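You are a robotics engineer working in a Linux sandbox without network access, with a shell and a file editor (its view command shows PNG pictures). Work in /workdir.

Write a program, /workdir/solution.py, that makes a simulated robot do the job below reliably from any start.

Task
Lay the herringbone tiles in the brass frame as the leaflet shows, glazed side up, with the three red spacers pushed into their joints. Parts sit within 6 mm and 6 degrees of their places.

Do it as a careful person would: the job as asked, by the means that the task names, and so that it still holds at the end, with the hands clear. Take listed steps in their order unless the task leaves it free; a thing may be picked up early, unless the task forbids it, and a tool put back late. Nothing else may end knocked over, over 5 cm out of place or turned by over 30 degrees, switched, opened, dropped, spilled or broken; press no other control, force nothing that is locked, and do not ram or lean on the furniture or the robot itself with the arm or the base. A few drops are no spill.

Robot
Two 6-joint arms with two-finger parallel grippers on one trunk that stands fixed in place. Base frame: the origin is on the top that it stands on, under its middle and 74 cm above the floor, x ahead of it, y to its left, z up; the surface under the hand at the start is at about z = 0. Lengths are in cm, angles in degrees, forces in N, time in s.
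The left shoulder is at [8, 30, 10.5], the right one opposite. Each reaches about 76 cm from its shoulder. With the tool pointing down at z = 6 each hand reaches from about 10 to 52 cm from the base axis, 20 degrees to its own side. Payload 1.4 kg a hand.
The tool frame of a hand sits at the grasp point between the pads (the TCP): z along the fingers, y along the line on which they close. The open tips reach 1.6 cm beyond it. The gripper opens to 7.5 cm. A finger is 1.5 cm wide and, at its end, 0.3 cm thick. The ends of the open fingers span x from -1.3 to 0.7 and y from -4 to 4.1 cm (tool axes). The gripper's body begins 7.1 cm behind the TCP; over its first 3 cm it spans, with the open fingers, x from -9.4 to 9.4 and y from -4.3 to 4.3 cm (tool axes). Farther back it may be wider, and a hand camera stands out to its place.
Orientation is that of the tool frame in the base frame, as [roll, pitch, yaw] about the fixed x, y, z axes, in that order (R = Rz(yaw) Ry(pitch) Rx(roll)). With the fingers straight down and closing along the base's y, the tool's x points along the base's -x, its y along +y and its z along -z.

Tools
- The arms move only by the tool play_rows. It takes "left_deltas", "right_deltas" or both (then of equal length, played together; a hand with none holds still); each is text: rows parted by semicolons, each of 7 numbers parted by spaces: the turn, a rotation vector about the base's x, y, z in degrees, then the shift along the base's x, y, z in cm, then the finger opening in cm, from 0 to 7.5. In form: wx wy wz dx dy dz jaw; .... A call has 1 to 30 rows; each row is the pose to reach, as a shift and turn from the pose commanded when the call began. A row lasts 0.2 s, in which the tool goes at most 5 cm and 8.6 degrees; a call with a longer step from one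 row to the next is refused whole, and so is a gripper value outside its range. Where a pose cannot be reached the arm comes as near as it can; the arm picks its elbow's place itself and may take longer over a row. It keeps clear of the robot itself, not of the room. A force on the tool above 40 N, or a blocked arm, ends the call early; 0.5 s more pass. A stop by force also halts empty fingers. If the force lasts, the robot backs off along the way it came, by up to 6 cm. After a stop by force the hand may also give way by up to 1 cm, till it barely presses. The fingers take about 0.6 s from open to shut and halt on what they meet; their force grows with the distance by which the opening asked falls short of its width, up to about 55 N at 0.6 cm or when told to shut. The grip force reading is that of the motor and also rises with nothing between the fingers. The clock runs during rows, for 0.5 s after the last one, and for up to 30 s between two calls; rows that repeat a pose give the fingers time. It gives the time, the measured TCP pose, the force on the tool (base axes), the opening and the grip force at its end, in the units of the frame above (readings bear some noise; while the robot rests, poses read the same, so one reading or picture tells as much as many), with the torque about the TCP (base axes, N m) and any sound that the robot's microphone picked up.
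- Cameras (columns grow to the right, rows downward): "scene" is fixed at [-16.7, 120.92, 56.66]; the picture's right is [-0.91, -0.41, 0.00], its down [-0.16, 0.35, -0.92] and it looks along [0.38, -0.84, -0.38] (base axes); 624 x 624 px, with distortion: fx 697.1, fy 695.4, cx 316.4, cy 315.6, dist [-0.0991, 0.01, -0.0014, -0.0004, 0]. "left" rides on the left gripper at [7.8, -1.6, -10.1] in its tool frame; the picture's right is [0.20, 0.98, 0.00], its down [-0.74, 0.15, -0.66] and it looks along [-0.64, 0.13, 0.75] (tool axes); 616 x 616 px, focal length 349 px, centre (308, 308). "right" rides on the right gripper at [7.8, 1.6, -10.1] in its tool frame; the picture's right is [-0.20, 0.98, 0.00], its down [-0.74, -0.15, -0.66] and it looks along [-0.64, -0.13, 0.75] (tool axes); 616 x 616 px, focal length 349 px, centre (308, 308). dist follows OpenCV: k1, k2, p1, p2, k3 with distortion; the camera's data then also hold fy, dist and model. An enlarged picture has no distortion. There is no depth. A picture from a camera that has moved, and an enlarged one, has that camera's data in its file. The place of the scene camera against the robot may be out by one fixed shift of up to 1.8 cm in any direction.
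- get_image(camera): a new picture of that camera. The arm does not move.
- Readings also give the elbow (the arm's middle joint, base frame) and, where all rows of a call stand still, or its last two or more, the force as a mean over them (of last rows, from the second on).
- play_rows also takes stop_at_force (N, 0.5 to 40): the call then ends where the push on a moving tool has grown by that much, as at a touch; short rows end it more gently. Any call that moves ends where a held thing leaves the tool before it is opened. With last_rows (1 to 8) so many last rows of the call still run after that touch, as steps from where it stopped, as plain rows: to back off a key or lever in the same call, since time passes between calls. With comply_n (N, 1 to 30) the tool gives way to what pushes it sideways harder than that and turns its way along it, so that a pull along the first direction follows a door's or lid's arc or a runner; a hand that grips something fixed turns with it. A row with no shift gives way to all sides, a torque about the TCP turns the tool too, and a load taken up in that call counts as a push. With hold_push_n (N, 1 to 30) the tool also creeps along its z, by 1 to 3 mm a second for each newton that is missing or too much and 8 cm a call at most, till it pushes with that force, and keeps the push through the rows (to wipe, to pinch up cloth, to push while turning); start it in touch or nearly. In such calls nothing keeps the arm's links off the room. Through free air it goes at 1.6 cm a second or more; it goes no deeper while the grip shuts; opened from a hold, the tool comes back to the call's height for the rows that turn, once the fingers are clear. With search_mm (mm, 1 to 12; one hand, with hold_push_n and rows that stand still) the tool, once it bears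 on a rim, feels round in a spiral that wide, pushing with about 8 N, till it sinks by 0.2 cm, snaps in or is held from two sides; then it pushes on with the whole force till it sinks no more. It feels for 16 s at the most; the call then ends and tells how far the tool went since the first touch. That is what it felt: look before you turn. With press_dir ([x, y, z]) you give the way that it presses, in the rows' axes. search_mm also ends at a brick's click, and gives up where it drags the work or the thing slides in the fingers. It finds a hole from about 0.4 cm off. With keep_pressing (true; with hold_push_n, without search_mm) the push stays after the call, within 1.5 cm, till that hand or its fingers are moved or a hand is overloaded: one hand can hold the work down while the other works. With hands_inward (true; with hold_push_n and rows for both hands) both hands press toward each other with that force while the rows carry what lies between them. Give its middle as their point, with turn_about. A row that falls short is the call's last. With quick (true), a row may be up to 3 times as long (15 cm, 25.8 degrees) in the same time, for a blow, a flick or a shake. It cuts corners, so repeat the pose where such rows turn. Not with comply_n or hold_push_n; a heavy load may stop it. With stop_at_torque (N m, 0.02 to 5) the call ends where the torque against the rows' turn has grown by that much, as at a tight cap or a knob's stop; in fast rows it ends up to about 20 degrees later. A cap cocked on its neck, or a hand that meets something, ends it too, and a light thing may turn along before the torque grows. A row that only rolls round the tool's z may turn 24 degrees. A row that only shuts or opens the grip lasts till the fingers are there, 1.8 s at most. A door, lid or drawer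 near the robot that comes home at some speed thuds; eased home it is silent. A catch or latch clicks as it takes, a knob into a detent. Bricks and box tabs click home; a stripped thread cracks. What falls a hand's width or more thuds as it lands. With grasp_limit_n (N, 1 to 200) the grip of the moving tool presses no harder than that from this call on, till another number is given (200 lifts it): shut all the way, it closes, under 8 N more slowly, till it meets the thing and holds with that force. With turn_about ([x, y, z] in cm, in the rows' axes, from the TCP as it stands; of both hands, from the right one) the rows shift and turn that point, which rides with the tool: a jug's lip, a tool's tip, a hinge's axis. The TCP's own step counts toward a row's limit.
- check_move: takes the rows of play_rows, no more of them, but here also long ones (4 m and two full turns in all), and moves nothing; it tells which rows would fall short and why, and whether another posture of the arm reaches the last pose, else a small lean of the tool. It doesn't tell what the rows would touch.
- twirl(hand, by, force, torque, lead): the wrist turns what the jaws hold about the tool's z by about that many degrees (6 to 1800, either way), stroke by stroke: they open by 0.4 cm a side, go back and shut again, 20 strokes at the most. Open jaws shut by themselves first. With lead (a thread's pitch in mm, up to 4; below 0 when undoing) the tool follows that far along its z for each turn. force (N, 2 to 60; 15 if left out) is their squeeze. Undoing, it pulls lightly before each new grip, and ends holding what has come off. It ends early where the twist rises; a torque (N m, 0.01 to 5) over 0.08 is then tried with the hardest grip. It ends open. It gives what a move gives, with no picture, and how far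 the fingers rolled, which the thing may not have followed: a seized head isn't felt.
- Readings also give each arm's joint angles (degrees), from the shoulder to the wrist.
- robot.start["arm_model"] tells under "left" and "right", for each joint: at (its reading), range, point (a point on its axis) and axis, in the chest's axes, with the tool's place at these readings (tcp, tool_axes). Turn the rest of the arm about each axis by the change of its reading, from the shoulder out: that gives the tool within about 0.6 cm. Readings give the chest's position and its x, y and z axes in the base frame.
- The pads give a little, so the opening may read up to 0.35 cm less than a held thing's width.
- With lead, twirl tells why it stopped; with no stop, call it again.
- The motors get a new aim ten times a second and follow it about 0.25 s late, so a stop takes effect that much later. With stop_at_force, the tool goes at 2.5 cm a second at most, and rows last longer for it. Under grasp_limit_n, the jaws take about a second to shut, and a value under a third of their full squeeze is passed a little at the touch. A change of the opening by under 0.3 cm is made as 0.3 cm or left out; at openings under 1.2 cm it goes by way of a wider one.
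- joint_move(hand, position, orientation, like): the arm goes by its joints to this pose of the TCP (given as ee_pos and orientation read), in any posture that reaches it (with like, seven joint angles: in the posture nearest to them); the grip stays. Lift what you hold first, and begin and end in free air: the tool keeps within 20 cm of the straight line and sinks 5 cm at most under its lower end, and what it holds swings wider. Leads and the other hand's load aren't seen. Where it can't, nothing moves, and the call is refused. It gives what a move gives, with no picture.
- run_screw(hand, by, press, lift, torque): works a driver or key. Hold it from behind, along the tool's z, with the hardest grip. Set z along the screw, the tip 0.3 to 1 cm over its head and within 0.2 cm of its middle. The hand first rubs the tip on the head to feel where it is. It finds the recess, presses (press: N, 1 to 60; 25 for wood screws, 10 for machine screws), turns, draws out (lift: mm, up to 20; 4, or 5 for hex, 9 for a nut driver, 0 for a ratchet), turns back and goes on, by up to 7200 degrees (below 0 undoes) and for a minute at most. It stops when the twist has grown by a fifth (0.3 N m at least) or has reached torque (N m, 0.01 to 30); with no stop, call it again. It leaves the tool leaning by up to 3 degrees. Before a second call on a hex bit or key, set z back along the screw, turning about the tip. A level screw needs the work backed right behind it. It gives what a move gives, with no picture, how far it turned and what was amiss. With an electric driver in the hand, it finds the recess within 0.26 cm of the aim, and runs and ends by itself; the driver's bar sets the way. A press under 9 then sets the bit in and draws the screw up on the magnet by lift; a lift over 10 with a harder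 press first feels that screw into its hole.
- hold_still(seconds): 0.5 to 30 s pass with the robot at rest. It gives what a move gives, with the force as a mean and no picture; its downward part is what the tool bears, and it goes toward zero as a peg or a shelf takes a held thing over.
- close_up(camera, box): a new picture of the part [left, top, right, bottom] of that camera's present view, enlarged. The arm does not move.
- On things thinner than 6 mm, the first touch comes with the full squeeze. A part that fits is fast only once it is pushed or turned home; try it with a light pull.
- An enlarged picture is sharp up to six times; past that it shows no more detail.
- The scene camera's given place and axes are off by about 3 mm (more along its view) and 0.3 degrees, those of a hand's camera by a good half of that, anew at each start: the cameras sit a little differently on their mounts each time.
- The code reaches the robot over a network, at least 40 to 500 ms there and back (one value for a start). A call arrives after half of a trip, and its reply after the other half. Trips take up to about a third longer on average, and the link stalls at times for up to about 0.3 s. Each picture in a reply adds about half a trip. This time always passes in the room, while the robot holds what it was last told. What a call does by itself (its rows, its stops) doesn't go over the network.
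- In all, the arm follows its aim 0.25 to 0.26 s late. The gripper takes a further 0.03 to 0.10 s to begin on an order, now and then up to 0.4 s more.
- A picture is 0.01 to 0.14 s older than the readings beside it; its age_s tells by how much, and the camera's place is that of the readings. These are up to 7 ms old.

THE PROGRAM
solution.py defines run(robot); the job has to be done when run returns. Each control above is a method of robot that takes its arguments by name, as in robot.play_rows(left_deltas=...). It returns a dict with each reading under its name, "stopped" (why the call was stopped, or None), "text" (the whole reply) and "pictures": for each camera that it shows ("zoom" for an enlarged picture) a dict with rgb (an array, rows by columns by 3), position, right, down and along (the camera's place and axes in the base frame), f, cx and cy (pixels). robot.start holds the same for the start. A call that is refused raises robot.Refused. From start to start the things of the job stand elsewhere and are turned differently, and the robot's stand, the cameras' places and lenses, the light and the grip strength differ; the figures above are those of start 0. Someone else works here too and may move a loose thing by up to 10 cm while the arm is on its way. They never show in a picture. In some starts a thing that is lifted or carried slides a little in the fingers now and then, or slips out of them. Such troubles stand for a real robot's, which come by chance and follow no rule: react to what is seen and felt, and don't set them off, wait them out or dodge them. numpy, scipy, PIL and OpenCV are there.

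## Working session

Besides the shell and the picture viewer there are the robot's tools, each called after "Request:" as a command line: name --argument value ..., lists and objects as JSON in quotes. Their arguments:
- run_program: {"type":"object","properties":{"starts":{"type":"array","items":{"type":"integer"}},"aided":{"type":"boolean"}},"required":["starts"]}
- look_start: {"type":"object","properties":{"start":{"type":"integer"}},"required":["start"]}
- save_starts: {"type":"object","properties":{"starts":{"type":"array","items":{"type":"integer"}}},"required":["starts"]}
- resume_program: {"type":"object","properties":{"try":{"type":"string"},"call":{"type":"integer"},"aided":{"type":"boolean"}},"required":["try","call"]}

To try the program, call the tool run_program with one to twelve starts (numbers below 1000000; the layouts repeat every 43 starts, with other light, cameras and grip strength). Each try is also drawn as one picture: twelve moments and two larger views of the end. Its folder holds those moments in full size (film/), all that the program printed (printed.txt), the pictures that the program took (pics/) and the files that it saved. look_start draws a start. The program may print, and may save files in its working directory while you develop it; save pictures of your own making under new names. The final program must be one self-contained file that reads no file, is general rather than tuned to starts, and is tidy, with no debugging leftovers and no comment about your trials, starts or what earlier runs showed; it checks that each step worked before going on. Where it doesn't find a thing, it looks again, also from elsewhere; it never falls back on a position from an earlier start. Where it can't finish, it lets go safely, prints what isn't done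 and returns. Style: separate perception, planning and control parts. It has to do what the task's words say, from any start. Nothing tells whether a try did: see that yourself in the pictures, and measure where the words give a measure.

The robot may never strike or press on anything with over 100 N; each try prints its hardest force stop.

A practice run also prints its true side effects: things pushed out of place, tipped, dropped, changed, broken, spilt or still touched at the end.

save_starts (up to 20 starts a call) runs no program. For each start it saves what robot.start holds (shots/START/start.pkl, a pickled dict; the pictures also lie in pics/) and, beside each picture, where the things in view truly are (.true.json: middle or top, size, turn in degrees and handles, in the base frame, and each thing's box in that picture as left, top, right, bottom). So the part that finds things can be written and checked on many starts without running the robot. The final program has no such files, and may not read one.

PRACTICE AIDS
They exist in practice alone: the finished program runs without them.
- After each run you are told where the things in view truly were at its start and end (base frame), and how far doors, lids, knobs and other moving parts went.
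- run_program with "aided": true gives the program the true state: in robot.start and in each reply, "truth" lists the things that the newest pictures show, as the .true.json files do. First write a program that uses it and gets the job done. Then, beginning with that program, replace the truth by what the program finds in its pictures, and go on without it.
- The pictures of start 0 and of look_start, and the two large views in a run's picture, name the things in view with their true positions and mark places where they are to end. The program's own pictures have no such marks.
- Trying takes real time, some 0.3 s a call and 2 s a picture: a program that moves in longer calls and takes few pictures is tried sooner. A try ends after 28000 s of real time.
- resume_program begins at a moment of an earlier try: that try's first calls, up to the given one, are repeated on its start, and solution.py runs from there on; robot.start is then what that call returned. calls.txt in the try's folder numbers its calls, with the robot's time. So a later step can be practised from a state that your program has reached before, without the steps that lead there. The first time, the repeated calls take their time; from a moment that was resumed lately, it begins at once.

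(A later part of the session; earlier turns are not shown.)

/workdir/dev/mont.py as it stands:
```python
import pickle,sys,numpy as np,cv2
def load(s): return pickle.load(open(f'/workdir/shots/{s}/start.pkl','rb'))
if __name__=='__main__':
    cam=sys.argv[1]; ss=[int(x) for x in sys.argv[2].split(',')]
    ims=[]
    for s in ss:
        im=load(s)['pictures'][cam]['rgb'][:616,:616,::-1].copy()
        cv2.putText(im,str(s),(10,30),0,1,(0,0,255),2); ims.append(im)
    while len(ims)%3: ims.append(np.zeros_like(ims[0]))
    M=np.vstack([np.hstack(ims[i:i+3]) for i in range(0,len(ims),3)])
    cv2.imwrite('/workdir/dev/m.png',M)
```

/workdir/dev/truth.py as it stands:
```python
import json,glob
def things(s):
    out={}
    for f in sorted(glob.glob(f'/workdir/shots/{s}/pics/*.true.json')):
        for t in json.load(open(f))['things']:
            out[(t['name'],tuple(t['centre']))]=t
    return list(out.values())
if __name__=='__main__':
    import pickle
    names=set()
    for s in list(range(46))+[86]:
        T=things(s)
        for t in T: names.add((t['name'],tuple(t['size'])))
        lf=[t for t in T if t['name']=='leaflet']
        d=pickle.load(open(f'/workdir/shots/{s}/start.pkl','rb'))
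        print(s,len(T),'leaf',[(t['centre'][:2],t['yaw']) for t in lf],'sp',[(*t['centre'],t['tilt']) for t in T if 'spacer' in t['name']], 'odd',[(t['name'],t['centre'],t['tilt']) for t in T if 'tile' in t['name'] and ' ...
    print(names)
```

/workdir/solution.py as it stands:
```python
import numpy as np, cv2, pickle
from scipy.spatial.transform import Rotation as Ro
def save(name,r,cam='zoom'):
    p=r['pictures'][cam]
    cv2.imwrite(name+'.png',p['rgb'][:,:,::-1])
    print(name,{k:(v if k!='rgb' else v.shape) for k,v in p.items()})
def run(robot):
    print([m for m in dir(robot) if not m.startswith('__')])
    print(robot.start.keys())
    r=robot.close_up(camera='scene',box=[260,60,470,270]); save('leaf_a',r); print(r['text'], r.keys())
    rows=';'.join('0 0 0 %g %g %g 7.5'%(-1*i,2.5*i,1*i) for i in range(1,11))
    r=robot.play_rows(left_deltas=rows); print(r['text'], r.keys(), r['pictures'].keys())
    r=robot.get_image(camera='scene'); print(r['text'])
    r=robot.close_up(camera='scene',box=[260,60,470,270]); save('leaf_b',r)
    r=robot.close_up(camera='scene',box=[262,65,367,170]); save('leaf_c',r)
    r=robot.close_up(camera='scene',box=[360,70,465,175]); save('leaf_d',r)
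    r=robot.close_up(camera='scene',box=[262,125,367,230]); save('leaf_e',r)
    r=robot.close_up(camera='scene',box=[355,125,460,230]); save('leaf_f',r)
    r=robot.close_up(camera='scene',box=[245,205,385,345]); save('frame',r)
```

```bash
cd /workdir; ls -R runs/005_start4 | head -50; head -c 3500 runs/005_start4/printed.txt; cat runs/005_start4/calls.txt | cut -c1-200
```

```text
runs/005_start4:
calls.txt
film
film.png
frame.png
leaf_a.png
leaf_b.png
leaf_c.png
leaf_d.png
leaf_e.png
leaf_f.png
pics
printed.txt
solution.py

runs/005_start4/film:
00_0s.png
01_0s.png
02_0s.png
03_2s.png
04_2s.png
05_2s.png
06_2s.png
07_2s.png
08_2s.png
09_3s.png
10_3s.png
11_3s.png

runs/005_start4/pics:
000_left.json
000_left.png
000_right.json
000_right.png
000_scene.json
000_scene.png
001_zoom.json
001_zoom.png
003_scene.json
003_scene.png
004_zoom.json
004_zoom.png
005_zoom.json
005_zoom.png
006_zoom.json
006_zoom.png
007_zoom.json
007_zoom.png
008_zoom.json
008_zoom.png
['Refused', '_answer', '_n', 'start']
dict_keys(['stopped', 'text', 'time_s', 'left_ee_pos', 'left_orientation', 'left_wrist_force', 'left_wrist_torque', 'left_finger_gap', 'left_finger_force', 'left_joint angles', 'left_elbow', 'right_ee_pos', 'right_orientation', 'right_wrist_force', 'right_wrist_torque', 'right_finger_gap', 'right_finger_force', 'right_joint angles', 'right_elbow', 'chest position', 'chest axes', 'truth', 'pictures', 'arm_model'])
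leaf_a {'position': array([-21.05,  13.06, 111.28]), 'right': array([ 0.1082, -0.9941,  0.    ]), 'down': array([-0.9359, -0.1019, -0.3371]), 'along': array([ 0.3352,  0.0365, -0.9415]), 'f': 1482.2, 'cx': 167.8, 'cy': 754.5, 'age_s': 0.037, 'rgb': (624, 624, 3)}
2.85 times; it has an f, cx and cy of its own dict_keys(['stopped', 'text', '2.85 times; it has an f, cx and cy of its own', 'truth', 'pictures'])
time_s: 1.7
left_ee_pos: [35.46, 40.56, 15.84]
left_orientation: [-179.7, -1.1, -179.8]
left_wrist_force: [5.2, 1.1, 2.0]
left_wrist_torque: [0.02, -0.01, 0.04]
left_finger_gap: 7.5
left_finger_force: 0.0
left_joint angles: [-17.3, 20.3, 0.0, 73.2, 87.7, 90.0, -17.1]
left_elbow: [16.6, 33.31, 35.3]
left hand out of reach, approached as far as the arm can: row 5 (row 5: joint 4 at its end (1 is at the shoulder); short by 2.0 cm and 0.0 degrees)
right_ee_pos: [39.84, -29.65, 12.04]
right_orientation: [179.7, -1.5, -179.8]
right_wrist_force: [0.3, 0.8, 0.1]
right_wrist_torque: [0.02, 0.0, 0.01]
right_finger_gap: 7.5
right_finger_force: 0.1
right_joint angles: [0.4, 26.4, 0.0, 73.3, 81.9, 89.7, 0.3]
right_elbow: [19.7, -29.91, 34.18]
left joints allow a turn about the tool's z of: [100.0, -140.0]
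chest position: [0.02, 0.0, 10.49]
chest axes: [[1.0, 0.0, 0.0], [0.0, 1.0, 0.0], [0.0, 0.0, 1.0]] dict_keys(['stopped', 'text', 'time_s', 'left_ee_pos', 'left_orientation', 'left_wrist_force', 'left_wrist_torque', 'left_finger_gap', 'left_finger_force', 'left_joint angles', 'left_elbow', 'left hand out of reach, approached as far as the arm can', 'right_ee_pos', 'right_orientation', 'right_wrist_force', 'right_wrist_torque', 'right_finger_gap', 'right_finger_force', 'right_joint angles', 'right_elbow', "left joints allow a turn about the tool's z of", 'chest position', 'chest axes', 'truth', 'pictures']) dict_keys([])
taken
leaf_b {'position': array([-21.05,  13.06, 111.28]), 'right': array([ 0.1082, -0.9941,  0.    ]), 'down': array([-0.9359, -0.1019, -0.3371]), 'along': array([ 0.3352,  0.0365, -0.9415]), 'f': 1482.2, 'cx': 167.8, 'cy': 754.5, 'age_s': 0.021, 'rgb': (624, 624, 3)}
leaf_c {'position': array([-21.05,  13.06, 111.28]), 'right': array([ 0.1082, -0.9941,  0.    ]), 'down': array([-0.9359, -0.1019, -0.3371]), 'along': array([ 0.3352,  0.0365, -0.9415]), 'f': 2946.6, 'cx': 322.6, 'cy': 1457.1, 'age_s': 0.041, 'rgb': (624, 624, 3)}
leaf_d {'position': array([-21.05,  13.06, 111.28]), 'right': array([ 0.1082, -0.9941,  0.    ]), 'down': array([-0.9359, -0.1019, -0.3371]), 'along': array([ 0.3352,  0.0365, -0.9415]), 'f': 2904.8, 'cx': -239.3, 'cy': 1417.2, 'age_s': 0.028, 'rgb': (624, 624, 3)}
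leaf_e {'position': array([-21.05,  13.06, 111.28]), 'right': array([ 0.1082, -0.9941,  0.    ]), 'down': array([-0.9359, -0.1019, -0.3371]), 'along': array([ 0.3352,  0.0365, -0.9415]), 'f': 3014.1, 'cx': 322.9, 'cy': 1122.3, 'age_s': 0.015, 'rgb': (624, 624, 3)}
leaf_f {'position': array([-21.05,  13.06, 111.28]), 'right': array([ 0.1082, -0.9941,  0.    ]), 'down': array([-0.9359, -0.1019, -0.3371 0.1 s close_up
2 1.7 s play_rows
3 1.8 s get_image
4 1.9 s close_up
5 2.0 s close_up
6 2.1 s close_up
7 2.2 s close_up
8 2.3 s close_up
9 2.5 s close_up
```

```bash
cd /workdir/runs/005_start4; python3 -c "
import cv2,numpy as np
L=lambda n:cv2.imread(n+'.png')
cv2.imwrite('/workdir/dev/m.png',np.vstack([np.hstack([L('leaf_c'),L('leaf_d'),L('leaf_b')]),np.hstack([L('leaf_e'),L('leaf_f'),L('frame')])]))"
```

```text
(no output)
```

View /workdir/dev/m.png

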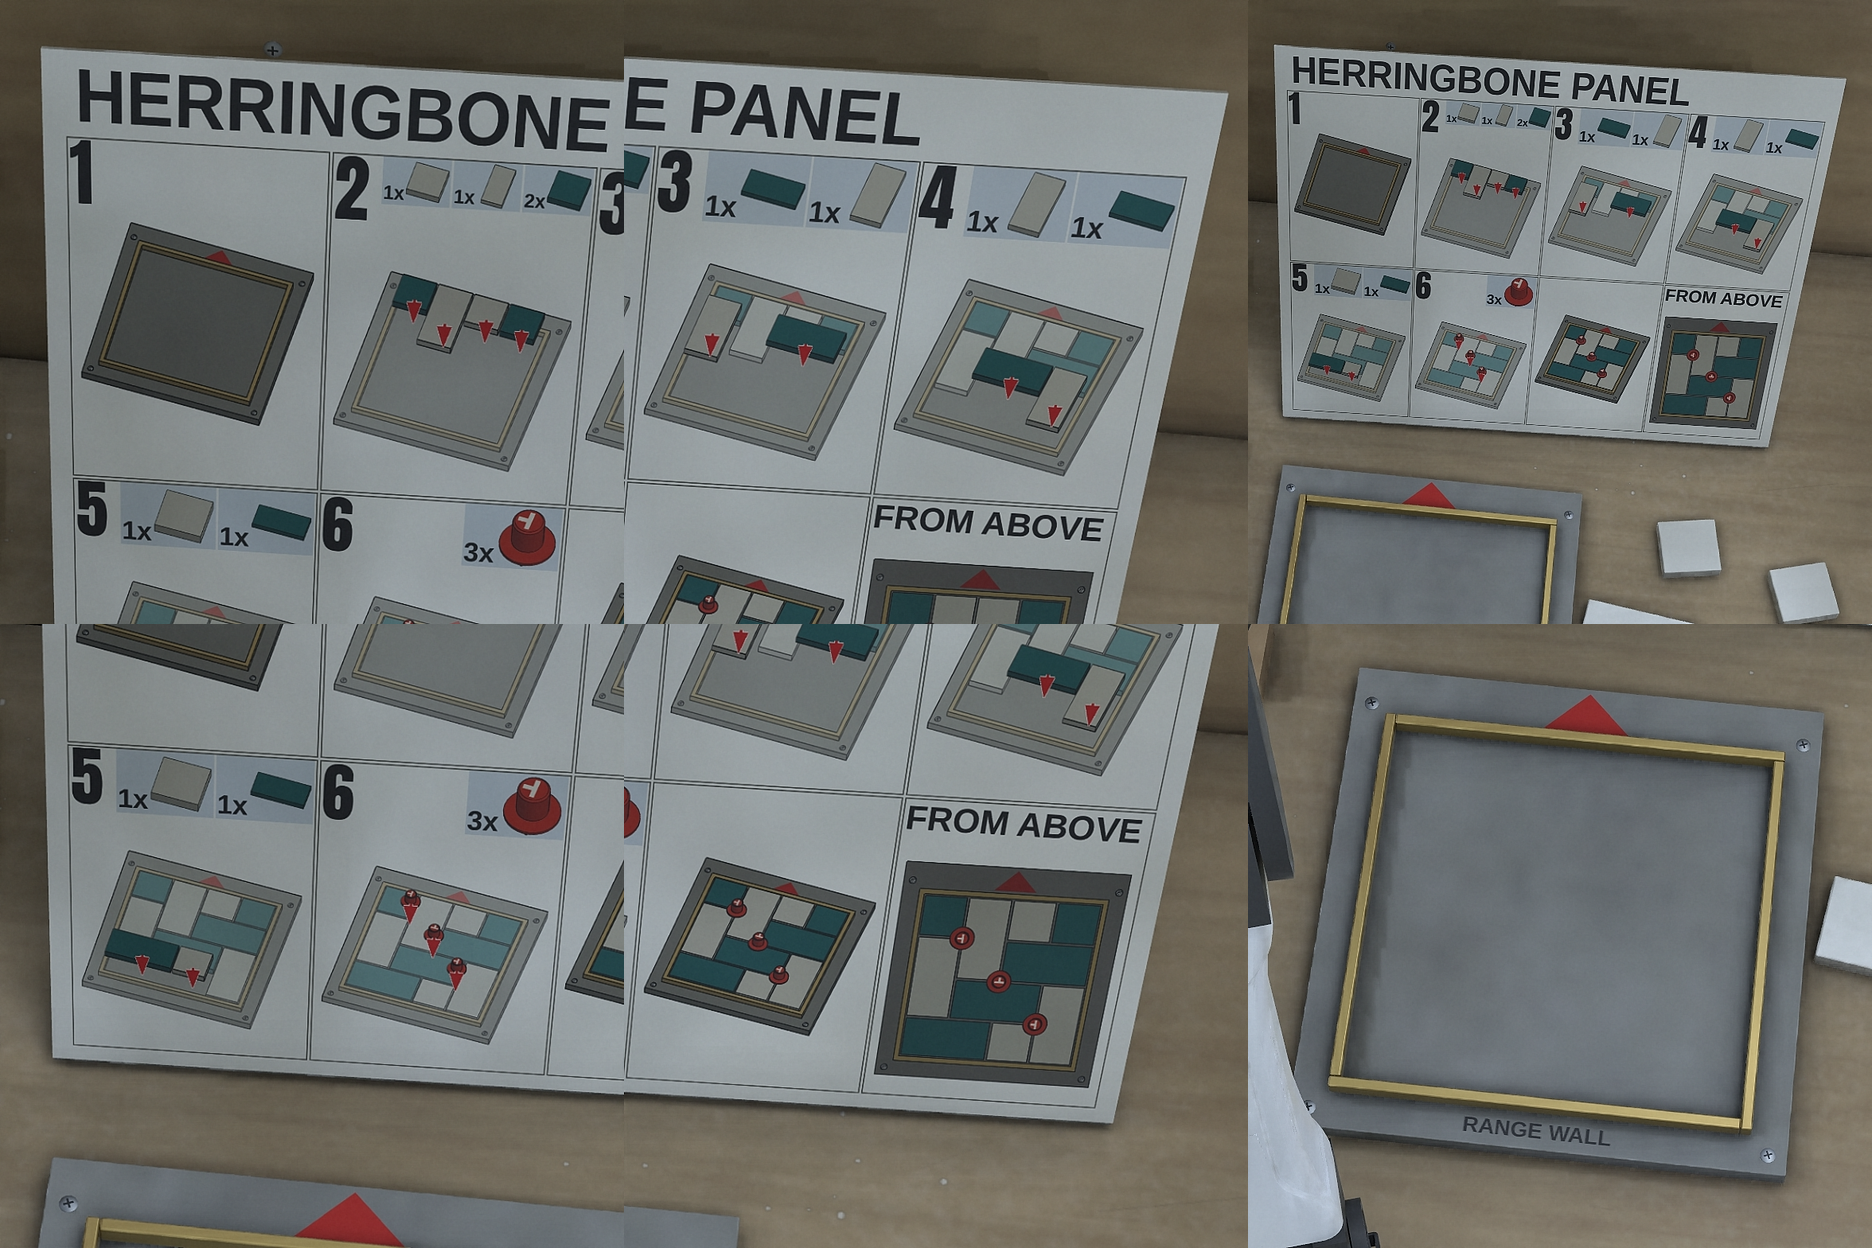

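View /workdir/runs/005_start4/film.png

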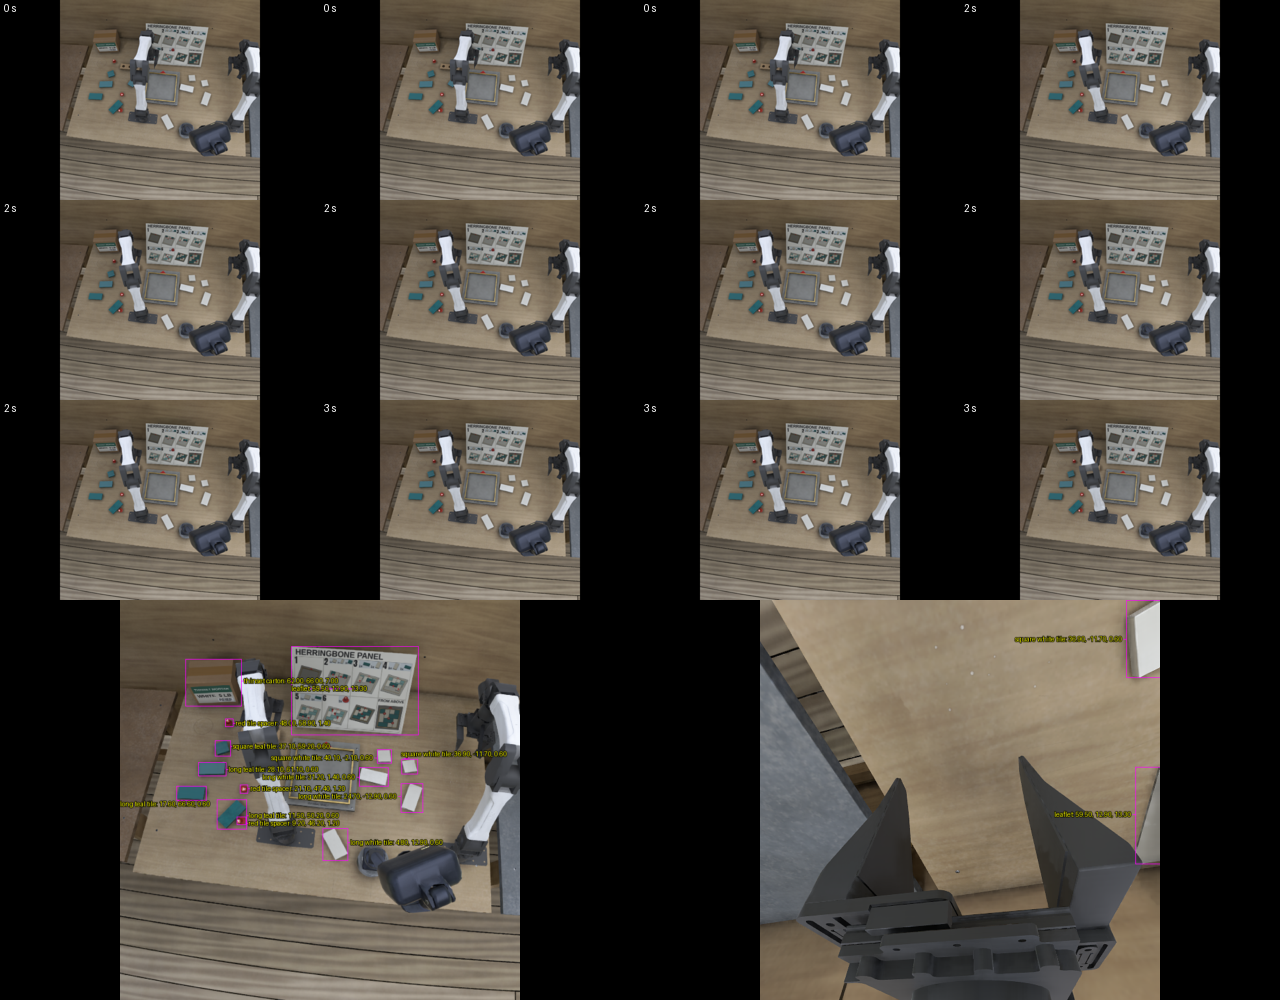

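```bash
cd /workdir
cat > dev/kin0.py <<'E'
import numpy as np,pickle
from scipy.spatial.transform import Rotation as Ro
import sys; sys.path.insert(0,'/workdir/dev')
from mont import load
np.set_printoptions(precision=3,suppress=True,linewidth=160)
def rot(a,t):
    return Ro.from_rotvec(np.array(a)/np.linalg.norm(a)*np.radians(t)).as_matrix()
for s in [0,1,2]:
  d=load(s)
  for side in ['left','right']:
    m=d['arm_model'][side]
    idx=[0,1,3,4,5,6]
    P=np.array(m['point'])[idx]+[0,0,10.5]; A=np.array(m['axis'])[idx]; at=np.array(m['at'])[idx]
    tcp=np.array(m['tcp'])+[0,0,10.5]; R=np.array(m['tool_axes']).T
    ref=np.array([0,0,90,90,90,0.])
    ref=np.array([0,0,90,0,90,0.])
    for i in range(6):
        Q=rot(A[i],ref[i]-at[i])
        tcp=P[i]+Q@(tcp-P[i]); R=Q@R
        for j in range(i+1,6):
            P[j]=P[i]+Q@(P[j]-P[i]); A[j]=Q@A[j]
    print(s,side); print(np.hstack([P,A])); print(tcp,R.ravel())
E
python3 dev/kin0.py
```

```text
0 left
[[ 6.    30.     6.41   0.     0.    -1.   ]
 [ 8.    30.002 10.5   -0.     1.     0.   ]
 [ 8.001 29.992 36.906 -0.     1.    -0.   ]
 [32.499 29.996 42.901 -0.     1.     0.   ]
 [39.896 29.999 46.851  0.    -0.     1.   ]
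 [43.432 30.001 42.896 -1.     0.     0.   ]]
[56.53  29.996 38.497] [-0. -0.  1. -0.  1. -0. -1. -0. -0.]
0 right
[[  6.    -30.      6.41    0.      0.      1.   ]
 [  8.    -29.995  10.5    -0.      1.      0.   ]
 [  7.994 -29.995  36.904  -0.      1.     -0.   ]
 [ 32.496 -29.998  42.901  -0.      1.     -0.   ]
 [ 39.892 -29.997  46.852   0.     -0.     -1.   ]
 [ 43.42  -30.004  42.906   1.      0.      0.   ]]
[ 56.524 -30.002  38.499] [ 0. -0.  1.  0.  1.  0. -1.  0.  0.]
1 left
[[ 6.    30.     6.41   0.     0.    -1.   ]
 [ 8.    29.993 10.5    0.     1.     0.   ]
 [ 7.994 29.998 36.906  0.     1.    -0.   ]
 [32.493 30.    42.903  0.     1.    -0.   ]
 [39.893 29.995 46.857 -0.    -0.     1.   ]
 [43.425 29.998 42.908 -1.    -0.    -0.   ]]
[56.529 30.003 38.508] [ 0. -0.  1.  0.  1.  0. -1. -0.  0.]
1 right
[[  6.    -30.      6.41    0.      0.      1.   ]
 [  8.    -29.994  10.5    -0.      1.      0.   ]
 [  7.997 -29.994  36.904  -0.      1.     -0.   ]
 [ 32.495 -29.996  42.902  -0.      1.     -0.   ]
 [ 39.9   -30.     46.855   0.     -0.     -1.   ]
 [ 43.422 -30.     42.907   1.      0.     -0.   ]]
[ 56.525 -29.994  38.506] [ 0. -0.  1.  0.  1.  0. -1.  0. -0.]
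2 left
[[ 6.    30.     6.41   0.     0.    -1.   ]
 [ 8.    29.993 10.5    0.     1.     0.   ]
 [ 7.994 29.994 36.903  0.     1.     0.   ]
 [32.501 30.003 42.902  0.     1.     0.   ]
 [39.898 29.996 46.844 -0.    -0.     1.   ]
 [43.426 30.002 42.898 -1.    -0.    -0.   ]]
[56.529 30.004 38.501] [ 0. -0.  1. -0.  1.  0. -1. -0.  0.]
2 right
[[  6.    -30.      6.41    0.      0.      1.   ]
 [  8.    -30.002  10.5     0.      1.      0.   ]
 [  7.999 -30.001  36.899   0.      1.      0.   ]
 [ 32.498 -30.001  42.902   0.      1.     -0.   ]
 [ 39.894 -30.003  46.855   0.     -0.     -1.   ]
 [ 43.423 -29.995  42.898   1.      0.     -0.   ]]
[ 56.521 -29.997  38.497] [ 0. -0.  1. -0.  1.  0. -1. -0. -0.]
```

```bash
cd /workdir; cat > dev/kin.py <<'E'
import numpy as np
from scipy.spatial.transform import Rotation as Ro
SIDE={'left':1,'right':-1}
LO=np.array([-148,-88,2,-88,2,-118.]); HI=np.array([173,118,175,88,178,118.])
def rv(v): return Ro.from_rotvec(np.radians(v)).as_matrix()
def tv(R): return np.degrees(Ro.from_matrix(R).as_rotvec())
def Rz(a): return rv([0,0,a])
def Ry(a): return rv([0,a,0])
def Rx(a): return rv([a,0,0])
DOWN=np.diag([-1.,1,-1])
def chain(side,q):
    s=-SIDE[side]
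    P=np.array([[6,0,6.41],[8,0,10.5],[8,0,36.9],[32.5,0,42.9],[39.9,0,42.9],[39.9,0,42.9]])+[0,30*SIDE[side],0]
    A=np.array([[0,0,s],[0,1,0],[0,1,0],[0,1,0],[0,0,-s],[s,0,0.]])
    p=np.array([56.525,30*SIDE[side],38.5]); R=np.array([[0,0,1.],[0,1,0],[-1,0,0]])
    d=np.array(q)-[0,0,90,0,90,0]
    for i in range(6):
        Q=rv(A[i]*d[i]); p=P[i]+Q@(p-P[i]); R=Q@R
        P[i+1:]=P[i]+(P[i+1:]-P[i])@Q.T; A[i+1:]=A[i+1:]@Q.T
    return p,R,P,A
def fk(side,q): return chain(side,q)[:2]
def ik(side,p,R):
    s=-SIDE[side]
    W=np.array(p)-16.625*R[:,2]-4.4*R[:,0]-[6,30*SIDE[side],10.5]
    az=np.degrees(np.arctan2(W[1],W[0])); r=np.hypot(W[0],W[1])-2
    L=Rz(-az)@R
    z=L[:,2]
    ph=np.degrees(np.arctan2(-z[2],z[0]))
    if ph<-90: ph+=360
    M=Ry(-ph)@L
    a5=np.degrees(np.arctan2(M[1,2],M[0,2]))
    N=Rz(-a5)@M
    a6=np.degrees(np.arctan2(N[2,1],N[1,1]))
    x=r-7.4*np.cos(np.radians(ph)); h=W[2]+7.4*np.sin(np.radians(ph))
    l1,l2=26.4,np.hypot(24.5,6); D=np.hypot(x,h)
    c=(l1*l1+l2*l2-D*D)/(2*l1*l2)
    if abs(c)>=1: return None
    inner=np.degrees(np.arccos(c))
    q3=180-inner+np.degrees(np.arctan2(6,24.5))
    q2=np.degrees(np.arctan2(x,h)-np.arccos((l1*l1+D*D-l2*l2)/(2*l1*D)))
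    return np.array([s*az,q2,q3,ph-q2-q3+90,90-s*a5,s*a6])
def margin(q): return -1 if q is None else min((q-LO).min(),(HI-q).min())
if __name__=='__main__':
    np.set_printoptions(precision=2,suppress=True,linewidth=200)
    for side in SIDE:
        q=np.array([20,30,80,60,100,40.]); p,R=fk(side,q); print(ik(side,p,R))
    print(fk('left',[-17.3, 20.3, 73.2, 87.7, 90.0, -17.1]))
    for tilt in [-30,-15,0,15,30,45,60,90]:
      print('tilt',tilt)
      for z in [2,5,8,12,16,20,25,30]:
        ok=[r for r in range(3,80) if margin(ik('left',[6+r,30,z],Ry(-tilt)@DOWN))>2]
        print('   z',z,(ok[0],ok[-1],len(ok)==ok[-1]-ok[0]+1) if ok else None,end='')
      print()
E
python3 dev/kin.py; python3 - <<'E'
import sys; sys.path.insert(0,'/workdir/dev')
from truth import things
import numpy as np, matplotlib
E
```

```text
[ 20.  30.  80.  60. 100.  40.]
[ 20.  30.  80.  60. 100.  40.]
(array([35.47, 40.53, 15.82]), array([[-1.  , -0.  , -0.02],
       [-0.  ,  1.  , -0.01],
       [ 0.02, -0.01, -1.  ]]))
tilt -30
   z 2 (3, 28, True)   z 5 (3, 24, True)   z 8 (3, 18, True)   z 12 None   z 16 None   z 20 None   z 25 None   z 30 None
tilt -15
   z 2 (3, 37, True)   z 5 (3, 35, True)   z 8 (3, 31, True)   z 12 (12, 21, True)   z 16 None   z 20 None   z 25 None   z 30 None
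tilt 0
   z 2 (3, 46, True)   z 5 (3, 44, True)   z 8 (3, 42, True)   z 12 (7, 38, True)   z 16 (15, 30, True)   z 20 None   z 25 None   z 30 None
tilt 15
   z 2 (3, 53, True)   z 5 (3, 52, True)   z 8 (4, 50, True)   z 12 (6, 48, True)   z 16 (9, 44, True)   z 20 (15, 39, True)   z 25 None   z 30 None
tilt 30
   z 2 (6, 59, True)   z 5 (5, 58, True)   z 8 (5, 57, True)   z 12 (5, 55, True)   z 16 (7, 53, True)   z 20 (9, 50, True)   z 25 (15, 45, True)   z 30 (29, 30, True)
tilt 45
   z 2 (13, 66, True)   z 5 (12, 65, True)   z 8 (10, 64, True)   z 12 (9, 62, True)   z 16 (9, 60, True)   z 20 (9, 58, True)   z 25 (9, 54, True)   z 30 (13, 48, True)
tilt 60
   z 2 (27, 71, True)   z 5 (19, 71, True)   z 8 (17, 70, True)   z 12 (15, 69, True)   z 16 (13, 67, True)   z 20 (13, 65, True)   z 25 (13, 62, True)   z 30 (13, 58, True)
tilt 90
   z 2 (52, 77, True)   z 5 (47, 77, True)   z 8 (39, 77, True)   z 12 (34, 77, True)   z 16 (24, 76, True)   z 20 (22, 75, True)   z 25 (19, 74, True)   z 30 (17, 71, True)Traceback (most recent call last):
  File "<stdin>", line 3, in <module>
ModuleNotFoundError: No module named 'matplotlib'
```

```bash
cd /workdir; cat > dev/plot.py <<'E'
import sys; sys.path.insert(0,'/workdir/dev')
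from truth import things
import numpy as np, cv2
S=2.4
def px(x,y): return (int(round((80-y)*S)),int(round((80-x)*S)))
def draw(s):
    im=np.full((int(90*S),int(160*S),3),(150,180,200),np.uint8)
    for y in (30,-30):
        cv2.circle(im,px(6,y),int(4*S),(40,40,40),-1); cv2.circle(im,px(6,y),int(46*S),(90,90,90),1)
    for t in things(s):
        c=np.array(t['centre'][:2]); a=np.radians(t['yaw']); R=np.array([[np.cos(a),-np.sin(a)],[np.sin(a),np.cos(a)]])
        pts=[px(*(c+R@np.array([i*t['size'][0]/2,j*t['size'][1]/2]))) for i,j in[(1,1),(1,-1),(-1,-1),(-1,1)]]
        col=(120,110,0) if 'teal' in t['name'] else (255,255,255) if 'white' in t['name'] else (0,0,255) if 'spacer' in t['name'] else (100,100,100)
        cv2.fillPoly(im,[np.array(pts)],col)
    cv2.putText(im,str(s),(5,20),0,.7,(0,0,0),2); im[0]=0; im[:,0]=0
    return im
ims=[draw(s) for s in range(43)]+[draw(43),draw(44)]
cv2.imwrite('/workdir/dev/m.png',np.vstack([np.hstack(ims[i:i+5]) for i in range(0,45,5)]))
E
python3 dev/plot.py
```

```text
(no output)
```

View /workdir/dev/m.png

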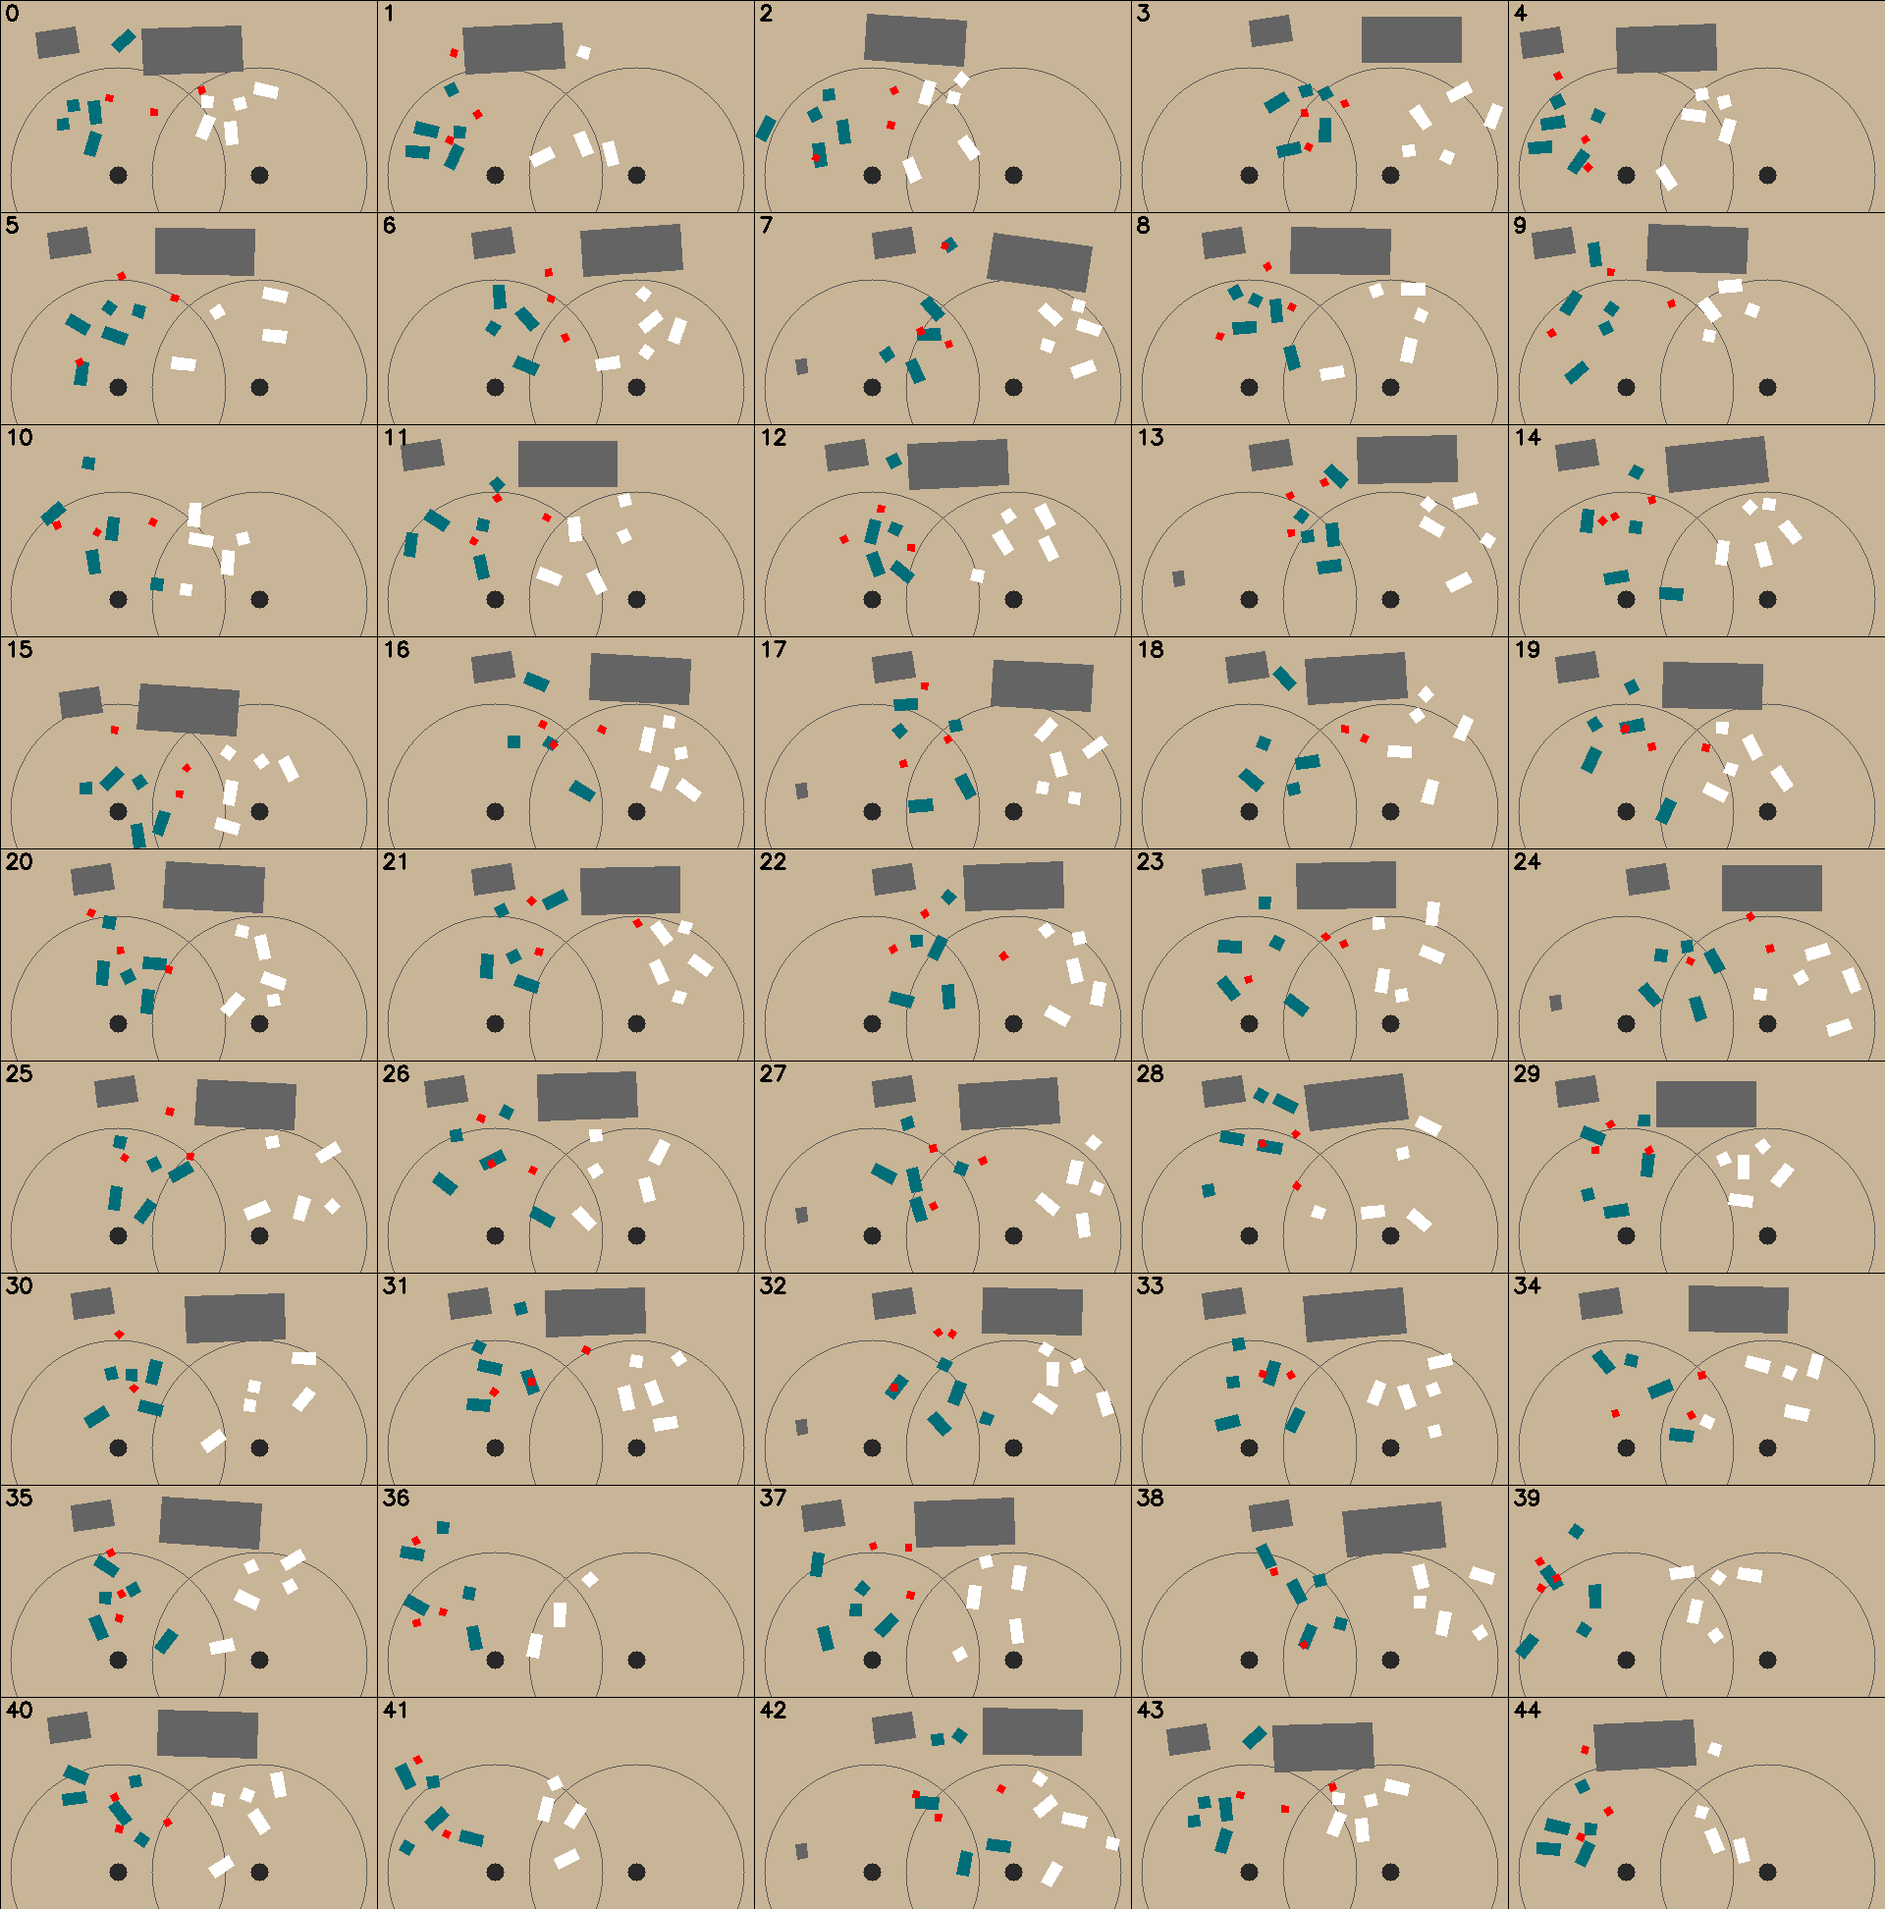

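```bash
cd /workdir; cat > dev/xlib.py <<'E'
import numpy as np, cv2, pickle
from scipy.spatial.transform import Rotation as Ro
LOG=[]
def rpy(o): return Ro.from_euler('xyz',o,degrees=True).as_matrix()
class XArm:
    def __init__(s,robot,side):
        s.r=robot; s.side=side; s.take(robot.start)
        s.cp=s.p.copy(); s.cR=s.R.copy(); s.jaw=7.5
    def take(s,r):
        s.p=np.array(r[s.side+'_ee_pos']); s.R=rpy(r[s.side+'_orientation']); s.q=np.delete(r[s.side+'_joint angles'],2); s.last=r
    def play(s,poses,tag='',**kw):
        for i in range(0,len(poses),30):
            part=poses[i:i+30]
            rows=';'.join(' '.join('%.3f'%v for v in (*tv(R@s.cR.T),*(p-s.cp),j)) for p,R,j in part)
            r=s.r.play_rows(**{s.side+'_deltas':rows},**kw); s.take(r)
            s.cp,s.cR,s.jaw=np.array(part[-1][0]),part[-1][1],part[-1][2]
            LOG.append(dict(kind='move',tag=tag,side=s.side,cp=s.cp.copy(),cR=s.cR.copy(),reply={k:v for k,v in r.items() if k not in('pictures','text')}))
            bad=[(k,v) for k,v in r.items() if 'reach' in k or (k=='stopped' and v)]
            if bad: print('!!',tag,bad)
        return r
    def go(s,p,R,jaw=None,tag='',step=3.,hold=0,**kw):
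        jaw=s.jaw if jaw is None else jaw
        p=np.array(p,float); w=tv(R@s.cR.T)
        n=int(max(np.linalg.norm(p-s.cp)/step,np.linalg.norm(w)/7))+1
        return s.play([(s.cp+(p-s.cp)*k/n,rv(w*k/n)@s.cR,jaw) for k in list(range(1,n+1))+[n]*hold],tag,**kw)
    def goj(s,p,R,jaw=None,tag='',**kw):
        jaw=s.jaw if jaw is None else jaw
        q0=ik(s.side,s.cp,s.cR); q1=ik(s.side,p,R)
        if margin(q1)<1: print('unreach',tag,p,q1); return None
        n=int(np.abs(q1-q0).max()/4)+1
        while True:
            P=[fk(s.side,q0+(q1-q0)*k/n) for k in range(n+1)]
            if all(np.linalg.norm(a[0]-b[0])<4 and np.linalg.norm(tv(a[1]@b[1].T))<8 for a,b in zip(P,P[1:])): break
            n+=1
        return s.play([(a,b,jaw) for a,b in P[1:]],tag,**kw)
    def pic(s,tag='',box=None,cam=None):
        cam=cam or s.side
        r=s.r.get_image(camera=cam) if box is None else s.r.close_up(camera=cam,box=[int(v) for v in box])
        p=r['pictures'][cam if box is None else 'zoom']
        LOG.append(dict(kind='pic',tag=tag,side=s.side,pic=p,p=s.p.copy(),R=s.R.copy(),q=s.q.copy(),truth=r.get('truth')))
        return p
def dump(): pickle.dump(LOG,open('log.pkl','wb'))
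def pose(yaw,tilt=0,roll=0): return Rz(yaw)@Ry(-tilt)@Rx(roll)@DOWN
E
cat > dev/xb.sh <<'E'
#!/bin/bash
# build an experiment into solution.py
cd /workdir; (sed '/^if __name__/,$d' dev/kin.py; cat dev/xlib.py $1) > solution.py
E
chmod +x dev/xb.sh
cat > dev/x1.py <<'E'
def run(robot):
    a=XArm(robot,'left')
    C=np.array([28.6,18.7,0])
    rng=np.random.default_rng(0)
    a.goj([30,25,14],pose(0))
    n=0
    while n<22:
        yaw=rng.uniform(-110,70); tilt=rng.uniform(-10,25); roll=rng.uniform(-8,8); z=rng.uniform(7,18)
        R=pose(yaw,tilt,roll); p=C+Rz(yaw)@[rng.uniform(-4,0)-tilt*.15,rng.uniform(-2,2),z]
        if margin(ik('left',p,R))<4: continue
        a.goj(p,R,tag='v%d'%n); a.pic('v%d'%n); n+=1
    a.goj([28,20,8],pose(0))
    for ax in range(3):
        for d in [.1]*8+[-.1]*14+[.1]*6:
            e=np.zeros(3); e[ax]=d
            a.go(a.cp+e,a.cR,tag='step%d'%ax)
    a.goj([28,30,12],pose(0))
    for k,(yaw,tilt) in enumerate([(0,0),(45,20),(100,35),(130,10)]):
        a.goj([21.1,47.4,8],pose(yaw,tilt)); 
        a.goj(np.array([21.1,47.4,4.5])+Rz(yaw)@[-2,0,0],pose(yaw,tilt)); p=a.pic('spA%d'%k)
        d=np.array([21.1,47.4,1.2])-p['position']; u=308+p['f']*(d@p['right'])/(d@p['along']); v=308+p['f']*(d@p['down'])/(d@p['along'])
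        a.pic('spAz%d'%k,box=[u-80,v-80,u+80,v+80])
        a.goj([21.1,47.4,8],pose(yaw,tilt)); 
    for k,(yaw,tilt) in enumerate([(30,30),(60,45),(20,60)]):
        a.goj(np.array([48,58.9,7])+Rz(yaw)@[-4,0,0],pose(yaw,tilt))
        a.goj(np.array([48,58.9,4.5])+Rz(yaw)@[-4,0,0],pose(yaw,tilt)); p=a.pic('spB%d'%k)
        d=np.array([48,58.9,1.4])-p['position']; u=308+p['f']*(d@p['right'])/(d@p['along']); v=308+p['f']*(d@p['down'])/(d@p['along'])
        a.pic('spBz%d'%k,box=[u-80,v-80,u+80,v+80])
    dump()
E
dev/xb.sh dev/x1.py
```

```text
(no output)
```

Request:
run_program --starts '[4]' --aided true

```text
start 4: the program ran to its end; ended at 207 s after 167 calls; force stops 0; side effects: none; picture: runs/006_start4/film.png
truly, at the start (base frame, cm): long teal tile middle [11.5, 50.2, 0.6], turned 145.0 degrees; long teal tile middle [28.1, 61.1, 0.6], turned -82.0 degrees; long teal tile middle [17.6, 66.6, 0.6], turned -86.0 degrees; square teal tile middle [30.9, 41.9, 0.6], turned 157.0 degrees; square teal tile middle [37.1, 59.2, 0.6], turned -64.0 degrees; long white tile middle [31.2, 1.4, 0.6], turned -98.0 degrees; long white tile middle [4.8, 12.9, 0.6], turned 33.0 degrees; long white tile middle [24.7, -12.9, 0.6], turned -17.0 degrees; square white tile middle [40.1, -2.1, 0.6], turned 100.0 degrees; square white tile middle [36.9, -11.7, 0.6], turned -74.0 degrees; red tile spacer middle [48.0, 58.9, 1.4], turned 23.0 degrees; red tile spacer middle [21.1, 47.4, 1.2], turned -54.0 degrees; red tile spacer middle [9.2, 46.2, 1.2], turned -131.0 degrees; leaflet middle [59.5, 12.9, 13.3], turned -88.0 degrees; thinset carton middle [62.0, 66.0, 7.0], turned -82.0 degrees
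truly, at the end (base frame, cm): long teal tile middle [11.5, 50.2, 0.6], turned 145.0 degrees; long teal tile middle [28.1, 61.1, 0.6], turned -82.0 degrees; long teal tile middle [17.6, 66.6, 0.6], turned -86.0 degrees; square teal tile middle [30.9, 41.9, 0.6], turned 157.0 degrees; square teal tile middle [37.1, 59.2, 0.6], turned -64.0 degrees; long white tile middle [31.2, 1.4, 0.6], turned -98.0 degrees; long white tile middle [4.8, 12.9, 0.6], turned 33.0 degrees; long white tile middle [24.7, -12.9, 0.6], turned -17.0 degrees; square white tile middle [40.1, -2.1, 0.6], turned 100.0 degrees; square white tile middle [36.9, -11.7, 0.6], turned -74.0 degrees; red tile spacer middle [48.0, 58.9, 1.4], turned 23.0 degrees; red tile spacer middle [21.1, 47.4, 1.2], turned -54.0 degrees; red tile spacer middle [9.2, 46.2, 1.2], turned -131.0 degrees; thinset carton middle [62.0, 66.0, 7.0], turned -82.0 degrees
```

```bash
cd /workdir; ls runs; cat runs/*6_start4/printed.txt | head -30
```

```text
002_start1
005_start4
006_start4
```

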